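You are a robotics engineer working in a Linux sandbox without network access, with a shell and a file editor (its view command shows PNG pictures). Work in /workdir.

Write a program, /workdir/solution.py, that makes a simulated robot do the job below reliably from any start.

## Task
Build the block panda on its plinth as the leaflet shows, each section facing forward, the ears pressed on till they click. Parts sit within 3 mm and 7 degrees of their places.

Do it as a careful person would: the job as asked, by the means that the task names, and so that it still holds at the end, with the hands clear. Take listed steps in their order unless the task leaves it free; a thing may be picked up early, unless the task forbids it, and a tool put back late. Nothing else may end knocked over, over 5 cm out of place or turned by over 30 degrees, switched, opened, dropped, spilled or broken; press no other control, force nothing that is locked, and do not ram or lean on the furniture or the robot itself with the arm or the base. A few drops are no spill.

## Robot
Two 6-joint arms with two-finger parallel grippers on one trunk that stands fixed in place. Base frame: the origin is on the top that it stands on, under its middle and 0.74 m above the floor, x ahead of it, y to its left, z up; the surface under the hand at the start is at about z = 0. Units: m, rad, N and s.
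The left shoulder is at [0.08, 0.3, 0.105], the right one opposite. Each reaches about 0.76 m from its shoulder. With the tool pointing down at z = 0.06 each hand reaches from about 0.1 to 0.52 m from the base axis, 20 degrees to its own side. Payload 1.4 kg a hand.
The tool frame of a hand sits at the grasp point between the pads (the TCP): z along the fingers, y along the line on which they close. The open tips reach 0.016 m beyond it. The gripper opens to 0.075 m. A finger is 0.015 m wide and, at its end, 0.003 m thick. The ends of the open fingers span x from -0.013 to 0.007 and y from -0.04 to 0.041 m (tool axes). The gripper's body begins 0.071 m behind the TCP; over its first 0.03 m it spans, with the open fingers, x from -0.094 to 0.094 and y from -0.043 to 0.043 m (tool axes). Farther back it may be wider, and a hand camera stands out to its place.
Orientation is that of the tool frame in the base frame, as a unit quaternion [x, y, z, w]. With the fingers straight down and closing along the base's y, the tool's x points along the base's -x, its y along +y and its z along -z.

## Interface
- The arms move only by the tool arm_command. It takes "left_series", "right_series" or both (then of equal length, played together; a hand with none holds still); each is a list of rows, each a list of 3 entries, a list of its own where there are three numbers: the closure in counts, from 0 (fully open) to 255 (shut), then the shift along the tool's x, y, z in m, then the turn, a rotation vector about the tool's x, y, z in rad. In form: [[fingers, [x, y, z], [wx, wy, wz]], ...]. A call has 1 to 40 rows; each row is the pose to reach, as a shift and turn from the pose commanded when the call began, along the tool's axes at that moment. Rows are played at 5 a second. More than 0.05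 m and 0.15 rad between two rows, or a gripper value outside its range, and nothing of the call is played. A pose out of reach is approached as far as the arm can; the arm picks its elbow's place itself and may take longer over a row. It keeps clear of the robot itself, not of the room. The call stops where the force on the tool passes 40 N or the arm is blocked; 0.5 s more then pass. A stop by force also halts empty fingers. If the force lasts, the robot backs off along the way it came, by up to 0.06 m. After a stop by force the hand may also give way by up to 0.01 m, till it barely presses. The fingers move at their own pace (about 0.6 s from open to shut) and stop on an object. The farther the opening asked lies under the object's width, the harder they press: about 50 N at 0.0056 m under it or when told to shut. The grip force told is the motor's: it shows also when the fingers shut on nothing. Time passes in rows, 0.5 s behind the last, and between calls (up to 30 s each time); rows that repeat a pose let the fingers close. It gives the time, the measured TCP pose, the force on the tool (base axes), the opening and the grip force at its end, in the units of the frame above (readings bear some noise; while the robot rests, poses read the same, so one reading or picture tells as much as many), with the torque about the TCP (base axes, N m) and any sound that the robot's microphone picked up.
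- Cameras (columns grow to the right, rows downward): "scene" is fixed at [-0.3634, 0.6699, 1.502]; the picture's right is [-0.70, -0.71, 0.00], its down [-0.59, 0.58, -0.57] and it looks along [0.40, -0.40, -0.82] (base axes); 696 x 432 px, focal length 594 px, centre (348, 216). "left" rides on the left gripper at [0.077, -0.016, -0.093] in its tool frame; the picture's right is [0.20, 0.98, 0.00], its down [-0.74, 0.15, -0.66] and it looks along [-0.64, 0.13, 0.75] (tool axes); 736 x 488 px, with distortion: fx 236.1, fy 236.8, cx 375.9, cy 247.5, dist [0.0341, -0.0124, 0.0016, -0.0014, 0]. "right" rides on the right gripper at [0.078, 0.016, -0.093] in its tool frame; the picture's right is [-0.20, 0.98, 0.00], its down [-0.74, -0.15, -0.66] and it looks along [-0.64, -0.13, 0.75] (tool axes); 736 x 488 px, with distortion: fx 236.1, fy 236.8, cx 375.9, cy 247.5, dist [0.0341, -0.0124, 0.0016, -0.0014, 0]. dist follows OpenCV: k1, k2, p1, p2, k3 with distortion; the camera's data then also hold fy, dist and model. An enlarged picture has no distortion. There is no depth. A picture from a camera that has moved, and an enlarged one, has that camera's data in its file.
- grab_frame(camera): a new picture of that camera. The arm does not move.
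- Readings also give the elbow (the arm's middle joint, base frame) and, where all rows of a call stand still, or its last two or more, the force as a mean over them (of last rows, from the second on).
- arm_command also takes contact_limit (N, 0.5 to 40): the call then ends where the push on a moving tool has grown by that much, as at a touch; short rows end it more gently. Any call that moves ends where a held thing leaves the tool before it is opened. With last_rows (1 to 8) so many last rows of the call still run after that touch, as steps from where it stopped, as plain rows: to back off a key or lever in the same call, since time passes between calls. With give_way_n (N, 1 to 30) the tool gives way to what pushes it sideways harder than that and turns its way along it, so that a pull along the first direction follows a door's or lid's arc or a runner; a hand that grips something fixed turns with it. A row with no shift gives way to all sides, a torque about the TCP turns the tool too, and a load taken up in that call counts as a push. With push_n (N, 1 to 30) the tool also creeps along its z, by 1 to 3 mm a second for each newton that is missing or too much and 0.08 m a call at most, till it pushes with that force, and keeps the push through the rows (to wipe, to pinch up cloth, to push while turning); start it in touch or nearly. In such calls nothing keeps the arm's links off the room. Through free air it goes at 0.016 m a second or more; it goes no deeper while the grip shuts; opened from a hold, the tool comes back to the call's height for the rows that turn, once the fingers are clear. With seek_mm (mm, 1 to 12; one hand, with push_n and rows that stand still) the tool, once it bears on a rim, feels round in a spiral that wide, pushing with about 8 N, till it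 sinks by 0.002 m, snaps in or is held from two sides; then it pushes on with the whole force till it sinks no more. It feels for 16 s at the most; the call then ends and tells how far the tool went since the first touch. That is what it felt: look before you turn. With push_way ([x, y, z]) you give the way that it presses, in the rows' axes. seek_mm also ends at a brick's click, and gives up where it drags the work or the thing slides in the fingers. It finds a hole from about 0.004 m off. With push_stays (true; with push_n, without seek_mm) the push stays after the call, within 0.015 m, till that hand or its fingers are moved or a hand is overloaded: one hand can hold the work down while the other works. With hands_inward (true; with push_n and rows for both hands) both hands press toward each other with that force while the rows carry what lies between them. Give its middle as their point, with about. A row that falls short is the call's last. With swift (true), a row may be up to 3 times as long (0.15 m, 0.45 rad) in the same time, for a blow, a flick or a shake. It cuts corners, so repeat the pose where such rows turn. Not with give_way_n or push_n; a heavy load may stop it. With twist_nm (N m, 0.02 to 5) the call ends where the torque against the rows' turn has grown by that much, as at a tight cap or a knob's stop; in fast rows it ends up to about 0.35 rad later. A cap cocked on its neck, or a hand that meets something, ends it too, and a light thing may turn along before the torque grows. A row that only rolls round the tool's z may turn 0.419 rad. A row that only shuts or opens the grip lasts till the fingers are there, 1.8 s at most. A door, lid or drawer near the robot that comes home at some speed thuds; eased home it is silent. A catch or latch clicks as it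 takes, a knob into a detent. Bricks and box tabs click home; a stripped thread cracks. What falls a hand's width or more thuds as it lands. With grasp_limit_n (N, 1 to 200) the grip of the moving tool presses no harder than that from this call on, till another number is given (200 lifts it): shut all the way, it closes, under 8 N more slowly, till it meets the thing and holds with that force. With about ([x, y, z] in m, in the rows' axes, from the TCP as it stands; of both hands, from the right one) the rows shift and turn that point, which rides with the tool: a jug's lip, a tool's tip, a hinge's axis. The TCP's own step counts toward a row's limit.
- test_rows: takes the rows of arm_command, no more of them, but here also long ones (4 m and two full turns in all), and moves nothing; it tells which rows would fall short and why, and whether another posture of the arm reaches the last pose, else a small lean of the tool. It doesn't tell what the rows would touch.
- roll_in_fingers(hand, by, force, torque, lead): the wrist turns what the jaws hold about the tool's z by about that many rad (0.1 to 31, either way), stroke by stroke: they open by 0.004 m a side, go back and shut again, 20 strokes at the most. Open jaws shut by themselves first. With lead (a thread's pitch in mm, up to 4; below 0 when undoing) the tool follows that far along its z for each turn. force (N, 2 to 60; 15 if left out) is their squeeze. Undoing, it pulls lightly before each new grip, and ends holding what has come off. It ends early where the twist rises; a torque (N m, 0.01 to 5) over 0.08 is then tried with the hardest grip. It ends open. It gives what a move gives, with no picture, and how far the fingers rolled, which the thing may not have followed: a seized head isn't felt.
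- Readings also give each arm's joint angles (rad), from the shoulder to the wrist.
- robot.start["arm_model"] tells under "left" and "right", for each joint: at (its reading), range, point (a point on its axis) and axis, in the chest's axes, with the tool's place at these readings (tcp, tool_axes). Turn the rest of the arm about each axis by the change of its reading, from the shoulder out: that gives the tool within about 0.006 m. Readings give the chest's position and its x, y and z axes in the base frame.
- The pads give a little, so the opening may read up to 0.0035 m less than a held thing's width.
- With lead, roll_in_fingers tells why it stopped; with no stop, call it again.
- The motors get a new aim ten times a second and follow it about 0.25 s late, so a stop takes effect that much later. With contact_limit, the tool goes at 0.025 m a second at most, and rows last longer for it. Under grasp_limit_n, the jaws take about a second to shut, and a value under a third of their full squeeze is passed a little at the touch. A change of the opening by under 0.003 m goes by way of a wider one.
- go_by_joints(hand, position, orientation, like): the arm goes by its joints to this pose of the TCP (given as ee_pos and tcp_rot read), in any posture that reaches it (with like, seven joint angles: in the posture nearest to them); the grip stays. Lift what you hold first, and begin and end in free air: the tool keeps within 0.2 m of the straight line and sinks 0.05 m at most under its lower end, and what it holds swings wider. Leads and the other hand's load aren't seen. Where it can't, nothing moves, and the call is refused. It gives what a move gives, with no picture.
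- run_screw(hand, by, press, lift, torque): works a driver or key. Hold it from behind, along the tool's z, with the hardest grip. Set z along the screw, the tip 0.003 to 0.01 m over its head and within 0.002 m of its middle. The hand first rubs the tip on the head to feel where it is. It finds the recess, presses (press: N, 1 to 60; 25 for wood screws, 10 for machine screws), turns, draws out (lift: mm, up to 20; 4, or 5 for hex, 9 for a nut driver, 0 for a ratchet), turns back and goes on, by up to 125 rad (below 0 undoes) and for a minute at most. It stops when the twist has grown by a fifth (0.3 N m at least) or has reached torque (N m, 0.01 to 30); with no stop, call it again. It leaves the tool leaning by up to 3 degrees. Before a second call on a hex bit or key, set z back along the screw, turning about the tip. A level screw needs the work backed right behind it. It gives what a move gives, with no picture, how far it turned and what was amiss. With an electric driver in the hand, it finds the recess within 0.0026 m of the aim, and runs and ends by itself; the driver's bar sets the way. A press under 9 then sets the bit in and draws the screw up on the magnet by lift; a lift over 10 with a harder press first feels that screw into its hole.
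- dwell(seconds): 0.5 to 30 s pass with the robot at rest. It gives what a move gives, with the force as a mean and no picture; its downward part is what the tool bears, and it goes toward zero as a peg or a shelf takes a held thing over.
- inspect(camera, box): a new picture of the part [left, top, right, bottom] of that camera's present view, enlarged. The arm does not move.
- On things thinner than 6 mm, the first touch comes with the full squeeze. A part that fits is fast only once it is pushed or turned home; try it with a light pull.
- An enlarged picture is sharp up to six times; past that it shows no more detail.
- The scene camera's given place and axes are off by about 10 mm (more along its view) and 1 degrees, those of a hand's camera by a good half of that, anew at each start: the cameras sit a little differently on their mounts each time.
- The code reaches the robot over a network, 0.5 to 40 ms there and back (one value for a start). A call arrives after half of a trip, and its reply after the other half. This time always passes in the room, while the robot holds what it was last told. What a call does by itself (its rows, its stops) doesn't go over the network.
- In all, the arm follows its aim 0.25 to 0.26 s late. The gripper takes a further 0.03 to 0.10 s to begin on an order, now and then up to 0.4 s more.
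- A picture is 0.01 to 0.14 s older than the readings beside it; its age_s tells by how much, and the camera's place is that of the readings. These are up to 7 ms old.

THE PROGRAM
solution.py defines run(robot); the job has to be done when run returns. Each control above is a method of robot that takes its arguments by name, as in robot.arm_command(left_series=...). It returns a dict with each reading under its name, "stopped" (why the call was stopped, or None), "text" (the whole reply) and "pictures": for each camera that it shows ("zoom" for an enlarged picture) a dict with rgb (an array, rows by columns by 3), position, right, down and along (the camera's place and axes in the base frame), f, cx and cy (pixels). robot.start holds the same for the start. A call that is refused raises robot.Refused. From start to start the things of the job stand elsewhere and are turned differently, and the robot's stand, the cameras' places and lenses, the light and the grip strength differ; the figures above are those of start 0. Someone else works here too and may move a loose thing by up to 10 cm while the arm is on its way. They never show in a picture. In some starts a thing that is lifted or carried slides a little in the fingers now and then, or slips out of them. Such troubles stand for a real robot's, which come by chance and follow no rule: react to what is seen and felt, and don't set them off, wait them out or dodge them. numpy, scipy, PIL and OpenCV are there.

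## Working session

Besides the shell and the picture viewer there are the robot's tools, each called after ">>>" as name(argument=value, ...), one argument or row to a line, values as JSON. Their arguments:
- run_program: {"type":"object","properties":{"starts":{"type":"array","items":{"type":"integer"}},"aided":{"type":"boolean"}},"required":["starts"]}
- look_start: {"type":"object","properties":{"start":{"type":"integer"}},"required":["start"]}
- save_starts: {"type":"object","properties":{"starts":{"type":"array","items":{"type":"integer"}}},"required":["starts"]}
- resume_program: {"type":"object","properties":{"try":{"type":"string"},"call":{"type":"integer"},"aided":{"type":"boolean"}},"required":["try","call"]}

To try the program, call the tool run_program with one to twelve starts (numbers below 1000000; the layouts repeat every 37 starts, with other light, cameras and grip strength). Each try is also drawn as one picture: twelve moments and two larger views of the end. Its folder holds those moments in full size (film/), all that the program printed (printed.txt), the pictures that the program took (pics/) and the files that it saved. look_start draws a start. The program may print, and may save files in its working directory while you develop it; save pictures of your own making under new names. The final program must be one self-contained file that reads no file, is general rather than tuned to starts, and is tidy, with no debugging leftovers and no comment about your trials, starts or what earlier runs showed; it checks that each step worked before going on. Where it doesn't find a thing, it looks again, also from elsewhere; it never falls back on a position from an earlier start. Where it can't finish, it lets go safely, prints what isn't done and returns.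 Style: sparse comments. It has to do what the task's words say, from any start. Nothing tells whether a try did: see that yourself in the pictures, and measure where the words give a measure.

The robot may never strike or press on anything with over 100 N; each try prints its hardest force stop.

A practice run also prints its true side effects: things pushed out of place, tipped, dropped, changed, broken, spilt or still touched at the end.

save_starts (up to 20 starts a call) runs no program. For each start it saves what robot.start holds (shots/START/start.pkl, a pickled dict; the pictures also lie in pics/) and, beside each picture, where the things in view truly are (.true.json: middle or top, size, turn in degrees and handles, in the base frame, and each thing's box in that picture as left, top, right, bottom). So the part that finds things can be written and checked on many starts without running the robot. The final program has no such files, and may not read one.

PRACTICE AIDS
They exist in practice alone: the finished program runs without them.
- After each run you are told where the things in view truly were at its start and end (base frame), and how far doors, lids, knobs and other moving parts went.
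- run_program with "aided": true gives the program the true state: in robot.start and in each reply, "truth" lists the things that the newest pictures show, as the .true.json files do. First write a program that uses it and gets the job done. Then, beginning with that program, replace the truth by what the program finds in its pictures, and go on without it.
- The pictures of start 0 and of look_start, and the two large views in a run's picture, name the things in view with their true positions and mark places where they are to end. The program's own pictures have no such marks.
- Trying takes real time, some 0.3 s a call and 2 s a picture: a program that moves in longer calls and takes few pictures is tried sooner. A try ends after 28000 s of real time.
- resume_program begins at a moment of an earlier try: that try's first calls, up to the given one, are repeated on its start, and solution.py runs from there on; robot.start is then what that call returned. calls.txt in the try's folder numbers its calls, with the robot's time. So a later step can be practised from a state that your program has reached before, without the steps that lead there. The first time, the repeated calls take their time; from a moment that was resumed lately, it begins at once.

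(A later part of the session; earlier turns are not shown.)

```bash
cd /workdir; cat src/a_base.py src/b_parts.py src/c_arm.py
```

```text
"""Builds the block panda on its plinth, guided by the two hand cameras."""
import collections
import contextlib
import functools
import itertools

import cv2
import numpy as np
from scipy.sparse.csgraph import dijkstra
from scipy.spatial.transform import Rotation

MM = 1e-3
DEG = np.pi / 180
UP = np.array([0., 0, 1])


# ---------------------------------------------------------------- geometry

def rot(v):
    return cv2.Rodrigues(np.asarray(v, float))[0]


def rotvec(R):
    return Rotation.from_matrix(R[:3, :3]).as_rotvec()


def frame(p=(0, 0, 0), R=np.eye(3)):
    M = np.eye(4)
    M[:3, :3], M[:3, 3] = R, p
    return M


def shift(x=0., y=0., z=0.):
    return frame((x, y, z))


def turn(axis, angle):
    c, s = np.cos(angle), np.sin(angle)
    i, j = (axis + 1) % 3, (axis + 2) % 3
    M = np.eye(4)
    M[i, i], M[i, j], M[j, i], M[j, j] = c, -s, s, c
    return M


def inv(M):
    return frame(-M[:3, :3].T @ M[:3, 3], M[:3, :3].T)


def apply(M, P):
    """Points moved by one pose, or by each of an array of poses."""
    if M.ndim > 2:
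        return P @ M[..., :3, :3].swapaxes(-1, -2) + M[..., None, :3, 3]
    return np.asarray(P) @ M[:3, :3].T + M[:3, 3]


def nudge(M, d):
    """M shifted by d[:3] and turned about its own origin by d[3:], in the outer axes."""
    U, _, V = np.linalg.svd(rot(d[3:]) @ M[:3, :3])
    return frame(M[:3, 3] + d[:3], U @ V)


def offset(A, B):
    """The nudge that takes A to B."""
    return np.r_[B[:3, 3] - A[:3, 3], rotvec(B[:3, :3] @ A[:3, :3].T)]


def norm(v, axis=-1):
    return np.linalg.norm(v, axis=axis)


def unit(v):
    return np.asarray(v, float) / norm(v)


def about(point, v):
    """The turn by a rotation vector about a point."""
    return frame(point) @ frame(R=rot(v)) @ frame(-point)


def swing(a, b):
    """The rotation vector that takes the unit vector a to b."""
    axis = np.cross(a, b)
    return axis * np.arctan2(norm(axis), np.dot(a, b)) / max(norm(axis), 1e-9)


def nearest_axis(M, way):
    """That one of the six axis directions of M which lies closest to the way."""
    return max([*M[:3, :3].T, *-M[:3, :3].T], key=lambda axis: axis @ way)


def heading(M):
    return np.arctan2(M[1, 0] - M[0, 1], M[0, 0] + M[1, 1])


def corners(lo, hi):
    return np.array(list(itertools.product(*zip(lo, hi))), float)


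def spaced(a, b, step):
    return np.linspace(a, b, int(np.ceil(np.max(abs(np.subtract(b, a))) / step - 1e-6)) + 1)


def skin(lo, hi, step):
    """Points all over the outside of a box."""
    P = np.array(list(itertools.product(*[spaced(a, b, step) for a, b in zip(lo, hi)])))
    return P[(np.isclose(P, lo) | np.isclose(P, hi)).any(1)]
# ---------------------------------------------------------------- the kit
# A part's frame: origin under the middle of its main block, -y to its front, z up.

CELL = np.array([8, 8, 6]) * MM
PEG_HEIGHT = 9 * MM
PEG_BOX = np.array([[-3, -3, 0], [3, 3, 9]]) * MM
PLINTH_SIZE, FELT = np.array([189.4, 149.3, 16]) * MM, 4.2 * MM
WHITE, BLACK, RED, YELLOW, GREY, BROWN, MAT, WOOD, OTHER = range(9)
PAINT = {'w': WHITE, 'k': BLACK, 'r': RED, 'y': YELLOW}
RIB = 1 * MM  # how far the ribs stand out, and half their width
SEAM = np.array([.25, -.1]) * MM  # how far a brick's underside and top are from those of its cell


class Shape:
    """Quads for drawing, and boxes for keeping clear."""

    def __init__(self):
        self.faces, self.boxes, self.pegs = [], [], []

    def add(self, quad, colour, kind, anchor, fine=None):
        self.faces.append((quad, colour, kind, anchor, fine))

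    def add_knob(self, x, y, z, rings, colour, fine=None):
        a = np.arange(13) * np.pi / 6
        loops = [np.c_[x + r * np.cos(a), y + r * np.sin(a), np.full(13, z + h)] for r, h in rings]
        at = (x, y, z + CELL[2] / 2)
        for level, (lo, hi) in enumerate(zip(loops, loops[1:])):
            for i in range(12):
                self.add([lo[i], lo[i + 1], hi[i + 1], hi[i]], colour, 18 + level * 4 + i // 3, at, fine)
        top = loops[-1]
        for i in range(5):
            self.add([top[i], top[i + 1], top[10 - i], top[11 - i]], colour, 26, at, fine)

    def add_peg(self, x, y, z):
        self.pegs.append([x * MM, y * MM, z])
        self.add_knob(x * MM, y * MM, z, [(3.5 * MM, 0), (3.5 * MM, 6.4 * MM), (2 * MM, PEG_HEIGHT)], GREY)

    def finish(self):
        self.detail = []
        for fine in (False, True):
            quads, colour, kind, anchor, _ = map(np.array, zip(*[f for f in self.faces if f[4] in (None, fine)]))
            normal = np.cross(quads[:, 2] - quads[:, 0], quads[:, 3] - quads[:, 1])
            groups, group = np.unique(colour * 32 + kind, return_inverse=True)
            self.detail.append(dict(quads=quads, normal=normal / norm(normal)[:, None], anchor=anchor,
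                                    group=group, colour=groups // 32, kind=groups % 32))
        self.boxes, self.pegs = np.array(self.boxes), np.array(self.pegs).reshape(-1, 3)
        self.lo, self.hi = self.boxes[:, 0].min(0), self.boxes[:, 1].max(0)
        self.hull = np.array([*self.boxes, *[p + PEG_BOX for p in self.pegs]])
        self.corners = np.concatenate([corners(*box) for box in self.hull])
        self.middle = (self.lo + self.hi) / 2
        self.radius = norm(self.hi - self.lo) / 2
        return self


def upright_quad(a, b, z0, z1):
    return [[*a, z0], [*b, z0], [*b, z1], [*a, z1]]


def brick_shape(blocks, pegs=(), studs_from=None):
    """Blocks are (paint, x0, x1, y0, y1, z0, z1) in cells; a later one paints over an earlier one."""
    shape, cells = Shape(), {}
    for paint, *span in blocks:
        lo, hi = np.array(span[::2], float), np.array(span[1::2], float)
        new = list(itertools.product(*[np.arange(a + .5, b) for a, b in zip(lo, hi)]))
        if any(c not in cells for c in new):
            shape.boxes.append([lo * CELL, hi * CELL])
        cells.update(dict.fromkeys(new, PAINT[paint]))
    height = max(c[2] for c in cells) + .5
    for (i, j, k), colour in cells.items():
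        x, y, z = np.array([i, j, k]) * CELL
        z0, z1 = z + np.array([-.5, .5]) * CELL[2] + SEAM * [(i, j, k - 1) not in cells, 1]
        ring = np.array([[-4, -4], [4, -4], [4, 4], [-4, 4]]) * MM + [x, y]
        if (i, j, k + 1) not in cells:
            shape.add(np.c_[ring, [z1] * 4], colour, 0, (x, y, z))
            if k + .5 < height or studs_from:
                shape.add_knob(x, y, z1, [(2.4 * MM, 0), (2.4 * MM, 1.5 * MM)], colour, True)
        if (i, j, k - 1) not in cells:
            shape.add(np.c_[ring[::-1], [z0] * 4], colour, 1, (x, y, z))
        for side, (di, dj) in enumerate([(0, -1), (1, 0), (0, 1), (-1, 0)]):
            def bare(n):
                return cells.get((i, j, n)) == colour and (i + di, j + dj, n) not in cells
            if not bare(k) or bare(k - 1):
                continue
            run = next(n for n in itertools.count(1) if not bare(k + n))
            top = z1 + (run - 1) * CELL[2]
            a, out, along = ring[side], np.array([di, dj]), np.array([-dj, di])
            shape.add(upright_quad(a, a + along * CELL[0], z0, top), colour, 2 + side, (x, y, z), False)
            line = [(0, 0)]
            for c in (2 * MM, 6 * MM):
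                line += [(c - RIB, 0), (c - RIB, RIB), (c + RIB, RIB), (c + RIB, 0)]
            line = [a + along * u + out * v for u, v in line + [(CELL[0], 0)]]
            for n, (p, q) in enumerate(zip(line, line[1:])):
                at = (x + di * CELL[0], y + dj * CELL[1], z)
                shape.add(upright_quad(p, q, z0, top), colour, 2 + side + 4 * (n % 4), at, True)
            for tooth in (line[1:5], line[5:9]):
                shape.add(np.c_[tooth, [top] * 4], colour, 0, at, True)
                shape.add(np.c_[tooth[::-1], [z0] * 4], colour, 1, at, True)
    for x, y in pegs:
        shape.add_peg(x, y, height * CELL[2])
    return shape.finish()


def plinth_shape(pegs):
    shape = Shape()
    w, d, h = PLINTH_SIZE / [2, 2, 1]
    ring = np.array([[-w, -d], [w, -d], [w, d], [-w, d]])
    shape.boxes.append([[-w, -d, -h], [w, d, 0]])
    shape.add(np.c_[ring, [0] * 4], BROWN, 0, (9, 9, 0))
    for side in range(4):
        a, b = ring[side - 1], ring[side]
        shape.add(upright_quad(a, b, FELT - h, 0), BROWN, 2 + side, (9, 9, 0))
        shape.add(upright_quad(a * .99, b * .99, -h, FELT - h), BLACK, 2 + side, (99, 99, 0))
    for x, y in pegs:
        shape.add_peg(x, y, 0)
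    return shape.finish()


def slab(paint, w, d, z0, z1):
    """A layer of w by d cells without its four corner cells."""
    return [(paint, -w / 2, w / 2, 1 - d / 2, d / 2 - 1, z0, z1), (paint, 1 - w / 2, w / 2 - 1, -d / 2, d / 2, z0, z1)]


def mirrored(*blocks):
    return [b for c, x0, x1, *rest in blocks for b in ((c, x0, x1, *rest), (c, -x1, -x0, *rest))]


PEG_PAIR = [(-20, 0), (20, 0)]
SHAPES = {
    'plinth': plinth_shape([(-20, 36), (20, 36), (-55, 40), (55, 40), (-55, 16), (55, 16),
                            (-27.2, -7), (-19.2, -23), (19.2, -7), (27.2, -23)]),
    'hip': brick_shape(slab('w', 10, 5, 0, 4), PEG_PAIR),
    'belly': brick_shape(slab('w', 10, 5, 0, 5) + [('w', -3, 3, -3.5, -2.5, 0, 4), ('y', -1, 1, -3.5, -2.5, 2, 4)],
                         PEG_PAIR),
    'arm': brick_shape([('k', -1.5, 1.5, -1, 3, 0, 9), ('k', -1.5, 1.5, -3, -1, 0, 3)]
                       + mirrored(('w', .5, 1.5, -3, -2, 0, 1))),
    'leg': brick_shape([('k', -2, 2, -3.5, 3.5, 0, 3)], [(-4, -16), (4, -16)]),
    'foot': brick_shape([('k', -2, 2, -1.5, 1.5, 0, 4), ('w', -1, 1, -1.5, -.5, 1, 3)], studs_from=True),
    'shoulder': brick_shape(slab('k', 16, 5, 0, 2) + slab('k', 14, 5, 2, 3) + slab('k', 12, 5, 3, 4), PEG_PAIR),
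    'scarf': brick_shape(slab('r', 10, 5, 0, 3) + [('r', 1, 3, -3.5, -2.5, 0, 3)], PEG_PAIR),
    'snout': brick_shape(slab('w', 10, 6, 0, 1) + slab('w', 12, 6, 1, 4) + [
        ('w', -2, 2, -4, -3, 0, 4), ('k', -1, 1, -4, -3, 3, 4), ('r', -1, 1, -4, -3, 1, 2)], [(-28, -4), (28, -4)]),
    'eyes': brick_shape(slab('w', 12, 6, 0, 4) + mirrored(
        ('k', 1, 3, -3, -2, 1, 4), ('k', 2, 4, -3, -2, 0, 3), ('w', 2, 3, -3, -2, 2, 3)), [(-20, -12), (20, -12)]),
    'head': brick_shape(slab('w', 12, 6, 0, 3) + [('y', -1, 1, -3, -2, 2, 3)],
                        [(-36, 4), (-28, 4), (28, 4), (36, 4)]),
    'ear': brick_shape([('k', -2, 2, -1.5, 1.5, 0, 3), ('k', -1, 1, -1.5, 1.5, 3, 4)], studs_from=True),
}

Step = collections.namedtuple('Step', 'kind place base aside')


def step(kind, x, y, z, base, aside=(0, 0)):
    return Step(kind, shift(x * MM, y * MM, z * MM), base, np.array([*aside, 0]) * MM)


# The leaflet: the place on the plinth's top, the step that it rests on, and the side from which it comes.
STEPS = [step('plinth', 0, 0, 0, None), step('hip', 0, 36, 0, 0), step('belly', 0, 36, 24, 1),
         step('arm', -55, 28, 0, 0, (-10, 0)), step('arm', 55, 28, 0, 0, (10, 0)),
         step('leg', -23.2, -23, 0, 0, (0, -10)), step('leg', 23.2, -23, 0, 0, (0, -10)),
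         step('foot', -23.2, -39, 18, 5), step('foot', 23.2, -39, 18, 6),
         step('shoulder', 0, 36, 54, 2), step('scarf', 0, 36, 78, 9), step('snout', 0, 32, 96, 10),
         step('eyes', 0, 32, 120, 11), step('head', 0, 32, 144, 12),
         step('ear', -32, 36, 162, 13), step('ear', 32, 36, 162, 13)]
HALF_TURN = turn(2, np.pi)
SYMMETRIC = ('hip', 'shoulder', 'ear')
# ---------------------------------------------------------------- the arms

HANDS = ('left', 'right')
SIDE = {'left': 1, 'right': -1}
DOWN = np.diag([-1., 1, -1, 1])
JOINT_LOW = np.array([-2.583, -1.536, .035, -1.536, .035, -2.059])
JOINT_HIGH = np.array([3.019, 2.059, 3.054, 1.536, 3.107, 2.059])
UPPER_ARM, FOREARM, WRIST, TOOL, CRANK = .264, (.245, .06), .0735, .1668, .044


def links(hand, q):
    """The frames of the six links, then that of the tool."""
    s = SIDE[hand]
    steps = [shift(.06, .3 * s) @ turn(2, -s * q[0]), shift(.02, 0, .105) @ turn(1, q[1]),
             shift(z=UPPER_ARM) @ turn(1, q[2] - np.pi / 2), shift(FOREARM[0], 0, FOREARM[1]) @ turn(1, q[3] - np.pi / 2),
             shift(z=-WRIST) @ turn(0, s * (q[4] - np.pi / 2)), turn(2, s * q[5]), shift(-CRANK, 0, -TOOL) @ DOWN]
    return list(itertools.accumulate(steps, np.matmul))


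def joints_for(hand, M):
    """Joint angles for one tool pose or an array of them; NaN where it is too far."""
    s = SIDE[hand]
    x, z = M[..., :3, 0], M[..., :3, 2]
    w = M[..., :3, 3] - CRANK * x - TOOL * z - [.06, .3 * s, 0]
    pan = np.arctan2(w[..., 1], w[..., 0])
    c, n = np.cos(pan), np.sin(pan)
    (zr, zs), (xr, xs) = [(v[..., 0] * c + v[..., 1] * n, v[..., 1] * c - v[..., 0] * n) for v in (z, x)]
    pitch, yaw = np.arctan2(-zr, -z[..., 2]), np.arcsin(np.clip(zs, -1, 1))
    u = np.hypot(w[..., 0], w[..., 1]) + WRIST * np.sin(pitch) - .02
    v = w[..., 2] + WRIST * np.cos(pitch) - .105
    d = np.hypot(u, v)
    cos = (UPPER_ARM ** 2 + d * d - norm(FOREARM) ** 2) / (2 * UPPER_ARM * d)
    lean = np.arctan2(u, v) - np.arccos(np.where(d < UPPER_ARM + norm(FOREARM), np.clip(cos, -1, 1), np.nan))
    dip = np.arctan2(FOREARM[1], FOREARM[0]) - np.arctan2(v - UPPER_ARM * np.cos(lean), u - UPPER_ARM * np.sin(lean))
    ahead, up = xr * np.cos(pitch) - x[..., 2] * np.sin(pitch), xr * np.sin(pitch) + x[..., 2] * np.cos(pitch)
    roll = np.arctan2(-xs * np.cos(yaw) - up * np.sin(yaw), -ahead)
    return np.stack([-s * pan, lean, dip - lean + np.pi / 2, pitch - dip + np.pi / 2, np.pi / 2 + s * yaw, s * roll], -1)


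# A finger in cross sections: z, x from, x to, thickness.
FINGER = np.array([[16, -5.5, 5, 1.7], [14, -8, 6, 2.2], [-12, -32, 6, 6.5], [-32, -51, 6, 15],
                   [-45, -68, 6, 20.5], [-56, -94, 6, 25], [-72, -94, 6, 25]]) * MM
WIDEST = 75 * MM


def finger_shape(side):
    shape = Shape()
    rings = np.array([[[b, 0, z], [b, side * t, z], [a, side * t, z], [a, 0, z]][::side] for z, a, b, t in FINGER])
    shape.add(rings[0], BLACK, 0, rings[0, 0])
    for level, (hi, lo) in enumerate(zip(rings, rings[1:])):
        for i in range(4):
            shape.add([lo[i - 1], lo[i], hi[i], hi[i - 1]], BLACK, 2 + i, hi[0])
    shape.boxes.append([rings.min((0, 1)), rings.max((0, 1))])
    return shape.finish()


FINGERS = {side: finger_shape(side) for side in (1, -1)}


def fingers(gap):
    return [(FINGERS[side], shift(y=side * gap / 2)) for side in FINGERS]
```

```bash
cd /workdir; cat src/d_vision.py
```

```text
# ---------------------------------------------------------------- pictures

AROUND = np.array([unit(d) for d in itertools.product((-1, 0, 1), repeat=3) if any(d)])


class View:
    """A pinhole picture; pose takes camera axes to the base frame."""

    def __init__(self, rgb, K, pose, valid=None):
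        self.rgb, self.K, self.pose = rgb, K, pose
        self.size = rgb.shape[1::-1]
        self.valid = np.ones(rgb.shape[:2], np.float32) if valid is None else valid

    def project(self, P):
        X = apply(inv(self.pose), P) @ self.K.T
        return X[..., :2] / np.maximum(X[..., 2:], 1e-3)

    def pixels(self):
        return np.moveaxis(np.indices(self.valid.shape)[::-1], 0, -1)

    def rays(self, uv):
        uv = np.asarray(uv, float)
        return np.concatenate([uv, np.ones_like(uv[..., :1])], -1) @ (self.pose[:3, :3] @ np.linalg.inv(self.K)).T

    def on_level(self, uv, z):
        d, eye = self.rays(uv), self.pose[:3, 3]
        return eye + d * ((z - eye[2]) / np.minimum(d[..., 2:], -1e-3))

    def warped(self, R, K, size):
        H = K @ R.T @ self.pose[:3, :3] @ np.linalg.inv(self.K)
        rgb = self.rgb
        if K[0, 0] < .7 * self.K[0, 0]:
            rgb = cv2.GaussianBlur(rgb, (0, 0), .45 * self.K[0, 0] / K[0, 0])
        rgb = cv2.warpPerspective(rgb, H, size, flags=cv2.INTER_LINEAR, borderMode=cv2.BORDER_REPLICATE)
        return View(rgb, K, frame(self.pose[:3, 3], R), cv2.warpPerspective(self.valid, H, size))

    def facing(self, point, radius, pixel):
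        """The picture as a camera aimed at the point would see it, with a pixel of that size there."""
        z = point - self.pose[:3, 3]
        f = norm(z) / pixel
        z = unit(z)
        x = unit(np.cross(self.pose[:3, 1], z))
        n = int(radius / pixel)
        return self.warped(np.c_[x, np.cross(z, x), z], np.array([[f, 0, n], [0, f, n], [0, 0, 1]]), (2 * n + 1,) * 2)

    def cover(self, S):
        """The pixels on which these solids show."""
        mask = np.zeros(self.valid.shape, np.uint8)
        for s in S:
            P = skin(-s[12:15], s[12:15], max(.03, s[12:15].max() / 6)) @ s[:9].reshape(3, 3).T + s[9:12]
            P = (P[:, None] + s[15] * AROUND).reshape(-1, 3)
            P = P[(P - self.pose[:3, 3]) @ self.pose[:3, 2] > .015]
            if len(P):
                cv2.fillConvexPoly(mask, cv2.convexHull(np.clip(self.project(P), -9e3, 9e3).astype(np.int32)), 1)
        return mask > 0

    def scaled(self, k):
        K = np.array([[k, 0, (k - 1) / 2], [0, k, (k - 1) / 2], [0, 0, 1]]) @ self.K
        return self.warped(self.pose[:3, :3], K, tuple(int(n * k) for n in self.size))


class Drawing:
    """Bodies, given as (shape, pose), as the view would show them; face 0 is the background."""

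    def __init__(self, view, bodies, fine, over=1):
        K = np.array([[over, 0, (over - 1) / 2], [0, over, (over - 1) / 2], [0, 0, 1]]) @ view.K
        size = np.array(view.size) * over
        self.face = np.zeros(size[::-1], np.int32)
        eye, to_camera = view.pose[:3, 3], inv(view.pose)
        planes, body, group, colour, kind = [[[0, 0, 1e-3]]], [[-1]], [[0]], [[OTHER]], [[0]]
        faces = groups = 1
        for b in far_to_near(bodies, eye):
            shape, pose = bodies[b]
            m, e, M = shape.detail[fine], apply(inv(pose), eye), to_camera @ pose
            reach = ((m['quads'][:, 0] - e) * m['normal']).sum(1)
            front = np.flatnonzero(reach < -1e-5)
            X = apply(M, m['quads'][front]) @ K.T
            uv = np.clip(X[..., :2] / np.maximum(X[..., 2:], 1e-3), -2e4, 2e4)
            keep = (X[..., 2].min(1) > 4 * MM) & (uv.max(1) > 0).all(1) & (uv.min(1) < size).all(1)
            front, uv = front[keep], uv[keep]
            away = m['anchor'][front] - e
            order = np.lexsort((norm(m['quads'][front].mean(1)[:, :2] - e[:2]), np.round(abs(away[:, 2]), 6),
                                np.round(norm(away[:, :2]), 6)))[::-1]
            front = front[order]
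            for n, quad in enumerate(np.round(uv[order] * 16).astype(np.int32), faces):
                cv2.fillConvexPoly(self.face, quad, n, cv2.LINE_8, 4)
            planes.append(m['normal'][front] @ M[:3, :3].T @ np.linalg.inv(view.K) / reach[front, None])
            body.append(np.full(len(front), b))
            group.append(m['group'][front] + groups)
            colour.append(m['colour'])
            kind.append(m['kind'])
            faces, groups = faces + len(front), groups + len(m['colour'])
        self.planes, self.body, self.group, self.colour, self.kind = map(
            np.concatenate, (planes, body, group, colour, kind))


def far_to_near(bodies, eye):
    """An order of drawing, from the plane that parts each two bodies best."""
    n = len(bodies)
    hides = np.zeros((n, n), bool)
    if n > 1:
        points = np.array([apply(M, corners(s.lo, s.hi)) for s, M in bodies])
        aim = points.mean(1) - eye
        wide = np.array([s.radius + PEG_HEIGHT for s, _ in bodies]) / norm(aim)
        aim /= norm(aim)[:, None]
        near = np.arccos(np.clip(aim @ aim.T, -1, 1)) < wide[:, None] + wide
        for a, b in zip(*np.nonzero(np.triu(near, 1))):
            axes = np.c_[bodies[a][1][:3, :3], bodies[b][1][:3, :3]]
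            axes = np.c_[axes, -axes]
            end, start = (points[a] @ axes).max(0), (points[b] @ axes).min(0)
            k = np.argmax(start - end)
            if eye @ axes[:, k] > (start[k] + end[k]) / 2:
                hides[b, a] = True
            else:
                hides[a, b] = True
    order, left = [], list(range(n))
    while left:
        order.append(min(left, key=lambda i: hides[i, left].sum()))
        left.remove(order[-1])
    return order


OPPONENT = np.array([[.33, .34, .33], [1., -1., 0.], [.35, .35, -.7]], np.float32)


def smooth(image, sigma):
    return cv2.GaussianBlur(image, (0, 0), sigma)


def grown(mask, radius):
    disc = cv2.getStructuringElement(cv2.MORPH_ELLIPSE, (2 * int(round(radius)) + 1,) * 2)
    return cv2.dilate(mask.astype(np.uint8), disc) > 0


def local_colours(image, group, weight, count, tile):
    """For each tile and group of faces, the mean colour which that group has around the tile."""
    h, w = group.shape
    ny, nx = h // tile + 1, w // tile + 1
    index = ((np.arange(h) // tile)[:, None] * nx + np.arange(w) // tile) * count + group
    sums = np.stack([np.bincount(index.ravel(), (weight * c).ravel(), ny * nx * count)
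                     for c in (*cv2.split(image), 1)], -1).astype(np.float32).reshape(ny, nx, count * 4)
    total = 0
    for sigma, share in ((.8, 1), (2.5, 3e-3), (30, 1e-5)):
        A, B = [np.exp(-.5 * ((np.arange(n)[:, None] - np.arange(n)) / sigma) ** 2).astype(np.float32) for n in (ny, nx)]
        total = total + share * (B @ (A @ sums.reshape(ny, -1)).reshape(sums.shape))
    total = total.reshape(-1, 4)
    return total[:, :3] / (total[:, 3:] + 1e-12), index - group


class Template:
    """The drawn edges of each moving set of bodies, coloured from the picture itself."""

    def __init__(self, view, bodies, sets, blur, fine, by_class=False):
        over = 2
        d = Drawing(view, bodies, fine, over)
        face = d.face[::over, ::over]
        group = d.group[face]
        disc = cv2.getStructuringElement(cv2.MORPH_ELLIPSE, (2 * int(1.3 * blur + .5) + 1,) * 2)
        small = group.astype(np.uint16)
        edge = cv2.dilate(small, disc) != cv2.erode(small, disc)
        if by_class:
            image = classify(view.rgb) @ CLASS_FEATURES
            table = CLASS_FEATURES[d.colour]
            drawn = table[d.group][d.face]
        else:
            image = view.rgb.astype(np.float32) @ OPPONENT.T
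            used, index = np.unique(d.group, return_inverse=True)
            weight = view.valid * np.where(edge, .03, 1).astype(np.float32)
            table, base = local_colours(image, index[face], weight, len(used), max(12, int(5 * blur)))
            drawn = table[np.repeat(np.repeat(base, over, 0), over, 1) + index[d.face]]
        drawn = smooth(cv2.resize(drawn, view.size, interpolation=cv2.INTER_AREA), np.hypot(blur, .7))
        self.image = smooth(image, blur)
        self.noise = smooth(((self.image - drawn) ** 2).sum(2), 2 * blur + 2)
        self.drawn, self.body = drawn, d.body[face]

        # An edge moves with the nearest surface beside it.
        v, u = np.nonzero(edge & (smooth(view.valid, blur + 1) > .97))
        step = max(1, int(blur))
        keep = (u + 3 * v) % (step * step) == 0
        u, v = u[keep], v[keep]
        r = len(disc) // 2
        around = np.array([(0, 0)] + [(round(r * np.cos(a)), round(r * np.sin(a))) for a in np.arange(8) * np.pi / 4])
        uu, vv = np.clip(u + around[:, :1], 0, view.size[0] - 1), np.clip(v + around[:, 1:], 0, view.size[1] - 1)
        faces = face[vv, uu]
        plane = d.planes[faces]
        nearness = plane[..., 0] * uu + plane[..., 1] * vv + plane[..., 2]
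        best = nearness.argmax(0), np.arange(len(u))
        owner = d.body[faces[best]]
        points = view.pose[:3, 3] + view.rays(np.c_[u, v]) / nearness[best][:, None]
        slope = np.stack([cv2.Sobel(drawn, cv2.CV_32F, 1 - k, k, scale=1 / 8)[v, u] for k in (0, 1)], -1)
        self.view, self.parts = view, []
        for members in sets:
            k = np.isin(owner, members)
            self.parts.append((points[k], drawn[v[k], u[k]], slope[k], self.noise[v[k], u[k]]))
        self.share = step * step / (4 * np.pi * (blur ** 2 + 2))
        self.floor = (.15 if by_class else 3.) ** 2

    def equations(self, n, motion, pivot):
        """Normal equations for a further nudge of set n, which has made that motion since it was drawn."""
        points, drawn, slope, noise = self.parts[n]
        if len(points) < 10:
            return np.zeros((6, 6)), np.zeros(6)
        view, points = self.view, apply(motion, points)
        uv = view.project(points).astype(np.float32)
        error = sample(self.image, uv) - drawn
        weight = self.share / (self.floor + .7 * noise + .3 * (error ** 2).sum(1))
        depth = (points - view.pose[:3, 3]) @ view.pose[:3, 2]
        P = view.K @ view.pose[:3, :3].T
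        J = (P[:2] - uv[:, :, None] * P[2]) / depth[:, None, None]
        J = slope @ np.concatenate([J, np.cross((points - pivot)[:, None], J)], 2)
        J, weight = J.reshape(-1, 6), np.repeat(weight, 3)
        return (J.T * weight) @ J, -(J.T * weight) @ error.ravel()


def sample(image, uv):
    n = len(uv)
    grid = np.resize(uv, (n // 512 + 1, 512, 2))
    return cv2.remap(image, grid, None, cv2.INTER_LINEAR, borderMode=cv2.BORDER_REPLICATE).reshape(-1, 3)[:n]


# Colour class, weight, then the means, spreads and correlations of (brightness, red over green, green over blue).
COLOUR_MODEL = np.array([
    [WHITE, .27, 4.43, .025, .141, .33, .040, .031, .12, -.35, .02],
    [WHITE, .72, 5.25, .033, .082, .24, .020, .029, -.31, -.54, .38],
    [BLACK, .41, 3.03, -.260, .255, .36, .107, .088, .10, -.06, -.71],
    [BLACK, .14, 3.46, .106, .259, .40, .065, .085, -.15, -.30, .66],
    [BLACK, .45, 4.00, -.014, .072, .34, .033, .027, .38, -.11, -.12],
    [RED, .12, 3.60, 1.07, .325, .33, .268, .071, .02, -.29, -.16],
    [RED, .18, 4.50, .923, .118, .29, .235, .035, -.70, -.53, .60],
    [YELLOW, .10, 4.37, .303, 1.54, .38, .045, .514, -.62, -.40, .60],
    [GREY, .15, 4.55, .048, .070, .35, .043, .036, -.30, -.40, .63],
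    [BROWN, .15, 3.81, .130, .418, .42, .135, .093, .08, -.40, .49],
    [BROWN, .85, 4.50, .296, .351, .22, .037, .062, .09, .12, .78],
    [MAT, .03, 3.91, -.249, .299, .24, .032, .029, .18, -.05, -.28],
    [MAT, 1.95, 4.50, -.291, .305, .25, .023, .020, -.20, .11, -.47],
    [WOOD, 1.95, 5.02, .129, .258, .23, .017, .026, -.20, -.29, .22],
    [WOOD, .05, 5.42, .051, .221, .14, .039, .038, -.50, -.04, .23],
    [OTHER, .3, 4.8, 0, .2, 1.2, .8, .8, 0, 0, 0]])
CLASS_FEATURES = np.array([[1, 0, 0], [0, 1, 0], [0, 0, 1], [.3, -.5, .5], [.6, .4, 0], [0, 0, -1],
                           [0, 0, 0], [0, 0, 0], [0, 0, 0]], np.float32)
# Which classes a face of each colour may show as, what with glare and reflections.
LOOKS_LIKE = np.array([[1, .08, 0, 0, .8, 0, 0, 0, .1], [.2, 1, 0, 0, .8, .05, 0, 0, .1], [.05, .05, 1, 0, .05, .1, 0, 0, .5],
                       [.05, 0, 0, 1, .05, .2, 0, .1, .5], [1, .6, .1, 0, 1, .05, 0, 0, .1], [.05, .1, 0, 0, .1, 1, 0, .05, .1]],
                      np.float32)


def colour_features(rgb):
    r, g, b = cv2.split(np.log(rgb.astype(np.float32) + 8))
    return np.stack([(r + g + b) / 3, r - g, g - b], -1)


def quadratic_terms(x):
    return np.concatenate([x, x * x, x * np.roll(x, 1, -1), np.ones_like(x[..., :1])], -1)


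def colour_weights():
    rows = []
    for _, weight, *mean, s0, s1, s2, r01, r02, r12 in COLOUR_MODEL:
        A = np.linalg.inv(np.outer([s0, s1, s2], [s0, s1, s2]) * [[1, r01, r02], [r01, 1, r12], [r02, r12, 1]])
        rows.append([*A @ mean, *-np.diag(A) / 2, -A[0, 2], -A[0, 1], -A[1, 2],
                     np.log(weight * np.linalg.det(A) ** .5) - mean @ A @ mean / 2])
    return np.float32(rows).T, np.eye(9, dtype=np.float32)[COLOUR_MODEL[:, 0].astype(int)]


COLOUR_WEIGHTS, COLOUR_CLASS = colour_weights()


def classify(rgb):
    """For each pixel, how likely each colour class is."""
    x = quadratic_terms(colour_features(rgb).reshape(-1, 3))
    p = np.exp(np.maximum(x @ COLOUR_WEIGHTS, -40)) @ COLOUR_CLASS
    return (p / p.sum(1, keepdims=True)).reshape(*rgb.shape[:2], 9)


def colour_cast(view):
    """The gains that give the mat and the table top their usual hues."""
    x = colour_features(smooth(view.rgb, 1))[view.valid > .9]
    shifts = [np.zeros((1, 3))]
    for usual, within in (((4.5, -.291, .305), (.5, .09, .15)), ((5.05, .129, .258), (.4, .06, .1))):
        shifts.append((x - usual)[(abs(x - usual) < within).all(1)])
    _, red, blue = np.median(np.concatenate(shifts), 0)
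    return np.exp([-red, 0, blue])


def spread(shift_mm, turn_deg):
    """The information matrix of a pose known to within these amounts."""
    return np.diag(1 / np.r_[np.broadcast_to(shift_mm, 3) * MM, np.broadcast_to(turn_deg, 3) * DEG] ** 2)


class Rigid:
    """Bodies that move as one, with a belief about their common pose."""

    def __init__(self, pose, bodies, belief):
        self.pose = self.expected = pose
        self.bodies, self.belief = bodies, belief
        self.seen = np.zeros((6, 6))

    def placed(self):
        return [(shape, self.pose @ M) for shape, M in self.bodies]


def apart(A, B):
    d = offset(A, B)
    return norm(d[:3]) + .03 * norm(d[3:])


def align(view, rigids, fixed, stages):
    """Moves the rigids till their drawing fits the picture. A stage is (scale, blur, fine, by class, most rounds)."""
    ends = np.cumsum([len(r.bodies) for r in rigids])
    sets = [range(e - len(r.bodies), e) for r, e in zip(rigids, ends)]
    for scale, blur, fine, by_class, rounds in stages:
        scaled = view if scale == 1 else view.scaled(scale)
        for _ in range(rounds):
            drawn = [r.pose for r in rigids]
            template = Template(scaled, [b for r in rigids for b in r.placed()] + fixed, sets, blur, fine, by_class)
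            for n, r in enumerate(rigids):
                for _ in range(6):
                    r.seen, pull = template.equations(n, r.pose @ inv(drawn[n]), r.pose[:3, 3])
                    step = np.linalg.solve(r.seen + r.belief, pull - r.belief @ offset(r.expected, r.pose))
                    r.pose = nudge(r.pose, step)
                    if norm(step[:3]) + .05 * norm(step[3:]) < .03 * MM:
                        break
            if all(apart(r.pose, pose) < .15 * MM * blur / scale for r, pose in zip(rigids, drawn)):
                break


COARSE = [(.25, 2, False, True, 1), (.25, 1.5, False, False, 1)]
ROUGH = [(.25, 1, False, False, 3)]
MIDDLE = [(.5, 1.5, True, False, 2), (.5, 1, True, False, 3)]
FINE = [(1, 1.5, True, False, 2), (1, 1, True, False, 3)]


def gains(view, others=()):
    """For each pixel and paint, the evidence that it shows that paint rather than bare ground or one of the others."""
    p = classify(smooth(view.rgb, .6))
    paint = p @ LOOKS_LIKE.T
    ground = p[..., MAT] + p[..., WOOD]
    if others:
        d = Drawing(view, others, False)
        colour = d.colour[d.group[d.face]]
        for c in np.unique(colour[colour <= BROWN]):
            ground = np.where(grown(colour == c, 1), np.maximum(ground, paint[..., c] * .3), ground)
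    return np.log((paint + .08) / (ground[..., None] + .08)) * view.valid[..., None]


def slide(view, gain, bodies, reach):
    """The best score of the drawn bodies within so many pixels of their place, and the shift that has it."""
    d = Drawing(view, bodies, False)
    colour = d.colour[d.group[d.face]]
    x, y, w, h = cv2.boundingRect((colour <= BROWN).astype(np.uint8))
    if not w:
        return -np.inf, np.zeros(2)
    score = 0
    for c in np.unique(colour[colour <= BROWN]):
        field = cv2.copyMakeBorder(gain[..., c], *[reach] * 4, cv2.BORDER_CONSTANT)[y:y + h + 2 * reach, x:x + w + 2 * reach]
        score = score + cv2.matchTemplate(field, np.float32(colour[y:y + h, x:x + w] == c), cv2.TM_CCORR)
    u = np.arange(-reach, reach + 1)
    _, best, _, at = cv2.minMaxLoc(np.float32(score - .02 * np.hypot(u, u[:, None])))
    return best, np.array(at) - reach


Match = collections.namedtuple('Match', 'seen colour edges gain misfit')


def match(view, bodies, others=()):
    """How much of the bodies shows, how well their colours and edges agree with the picture, and two sums for comparing."""
    t = Template(view, [*bodies, *others], [], 1., True)
    alone, shown = Drawing(view, bodies, False), (t.body >= 0) & (t.body < len(bodies))
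    inside = shown * view.valid
    paint = np.minimum(alone.colour[alone.group[alone.face]], BROWN)
    gain = np.take_along_axis(gains(view, others), paint[..., None], 2)[..., 0]

    def energy(image):
        return sum((cv2.Sobel(image, cv2.CV_32F, 1 - k, k, scale=1 / 8) ** 2).sum(2) for k in (0, 1))
    whole, left = (np.log1p(energy(image) / 2) * (smooth(view.valid, 2) > .97) for image in (t.image, t.image - t.drawn))
    near = grown(shown, 4)
    return Match(inside.sum() / ((alone.face > 0).sum() + 1), ((gain > 0) * inside).sum() / (inside.sum() + 1),
                 1 - left[near].sum() / (whole[near].sum() + 1), (gain * inside).sum(), left.sum())


def level_starts(*reaches):
    return [np.r_[np.cos(a), np.sin(a), 0, 0, 0, 0] * reach for reach in reaches for a in np.arange(6) * np.pi / 3]


def refit(view, rigid, others, starts, good=.22):
    """Aligns the rigid in three ways and, unless they agree on a good fit, from further starts; tells how well it fits."""
    def fit_of(trial):
        return match(small, trial.placed(), others)

    def cost(trial):
        way = offset(rigid.pose, trial.pose)
        return match(view, trial.placed(), others).misfit + 60 * np.sqrt(way @ rigid.belief @ way)

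    small, fits, reached, still = view.scaled(.5), [], [], np.zeros(6)
    pixel = (rigid.pose[:3, 3] - view.pose[:3, 3]) @ view.pose[:3, 2] / small.K[0, 0]
    by_colour = np.r_[view.pose[:3, :2] @ slide(small, gains(small, others), rigid.placed(), 20)[1] * pixel, 0, 0, 0]
    for n, (d, stages) in enumerate([(still, []), (by_colour, []), (still, COARSE + ROUGH), *[(d, ROUGH) for d in starts]]):
        trial = Rigid(rigid.pose, rigid.bodies, rigid.belief)
        trial.pose = nudge(rigid.pose, d)
        align(view, [trial], others, stages + MIDDLE)
        if all(apart(trial.pose, pose) > 1 * MM for pose in reached):
            reached.append(trial.pose)
            align(view, [trial], others, FINE)
            fits += [trial] * all(apart(trial.pose, other.pose) > 1.2 * MM for other in fits)
        if n == 2 and len(fits) == 1 and fit_of(fits[0]).edges > good:
            break
    best = min(fits, key=cost) if len(fits) > 1 else fits[0]
    rigid.pose, rigid.seen = best.pose, best.seen
    return fit_of(best)
```

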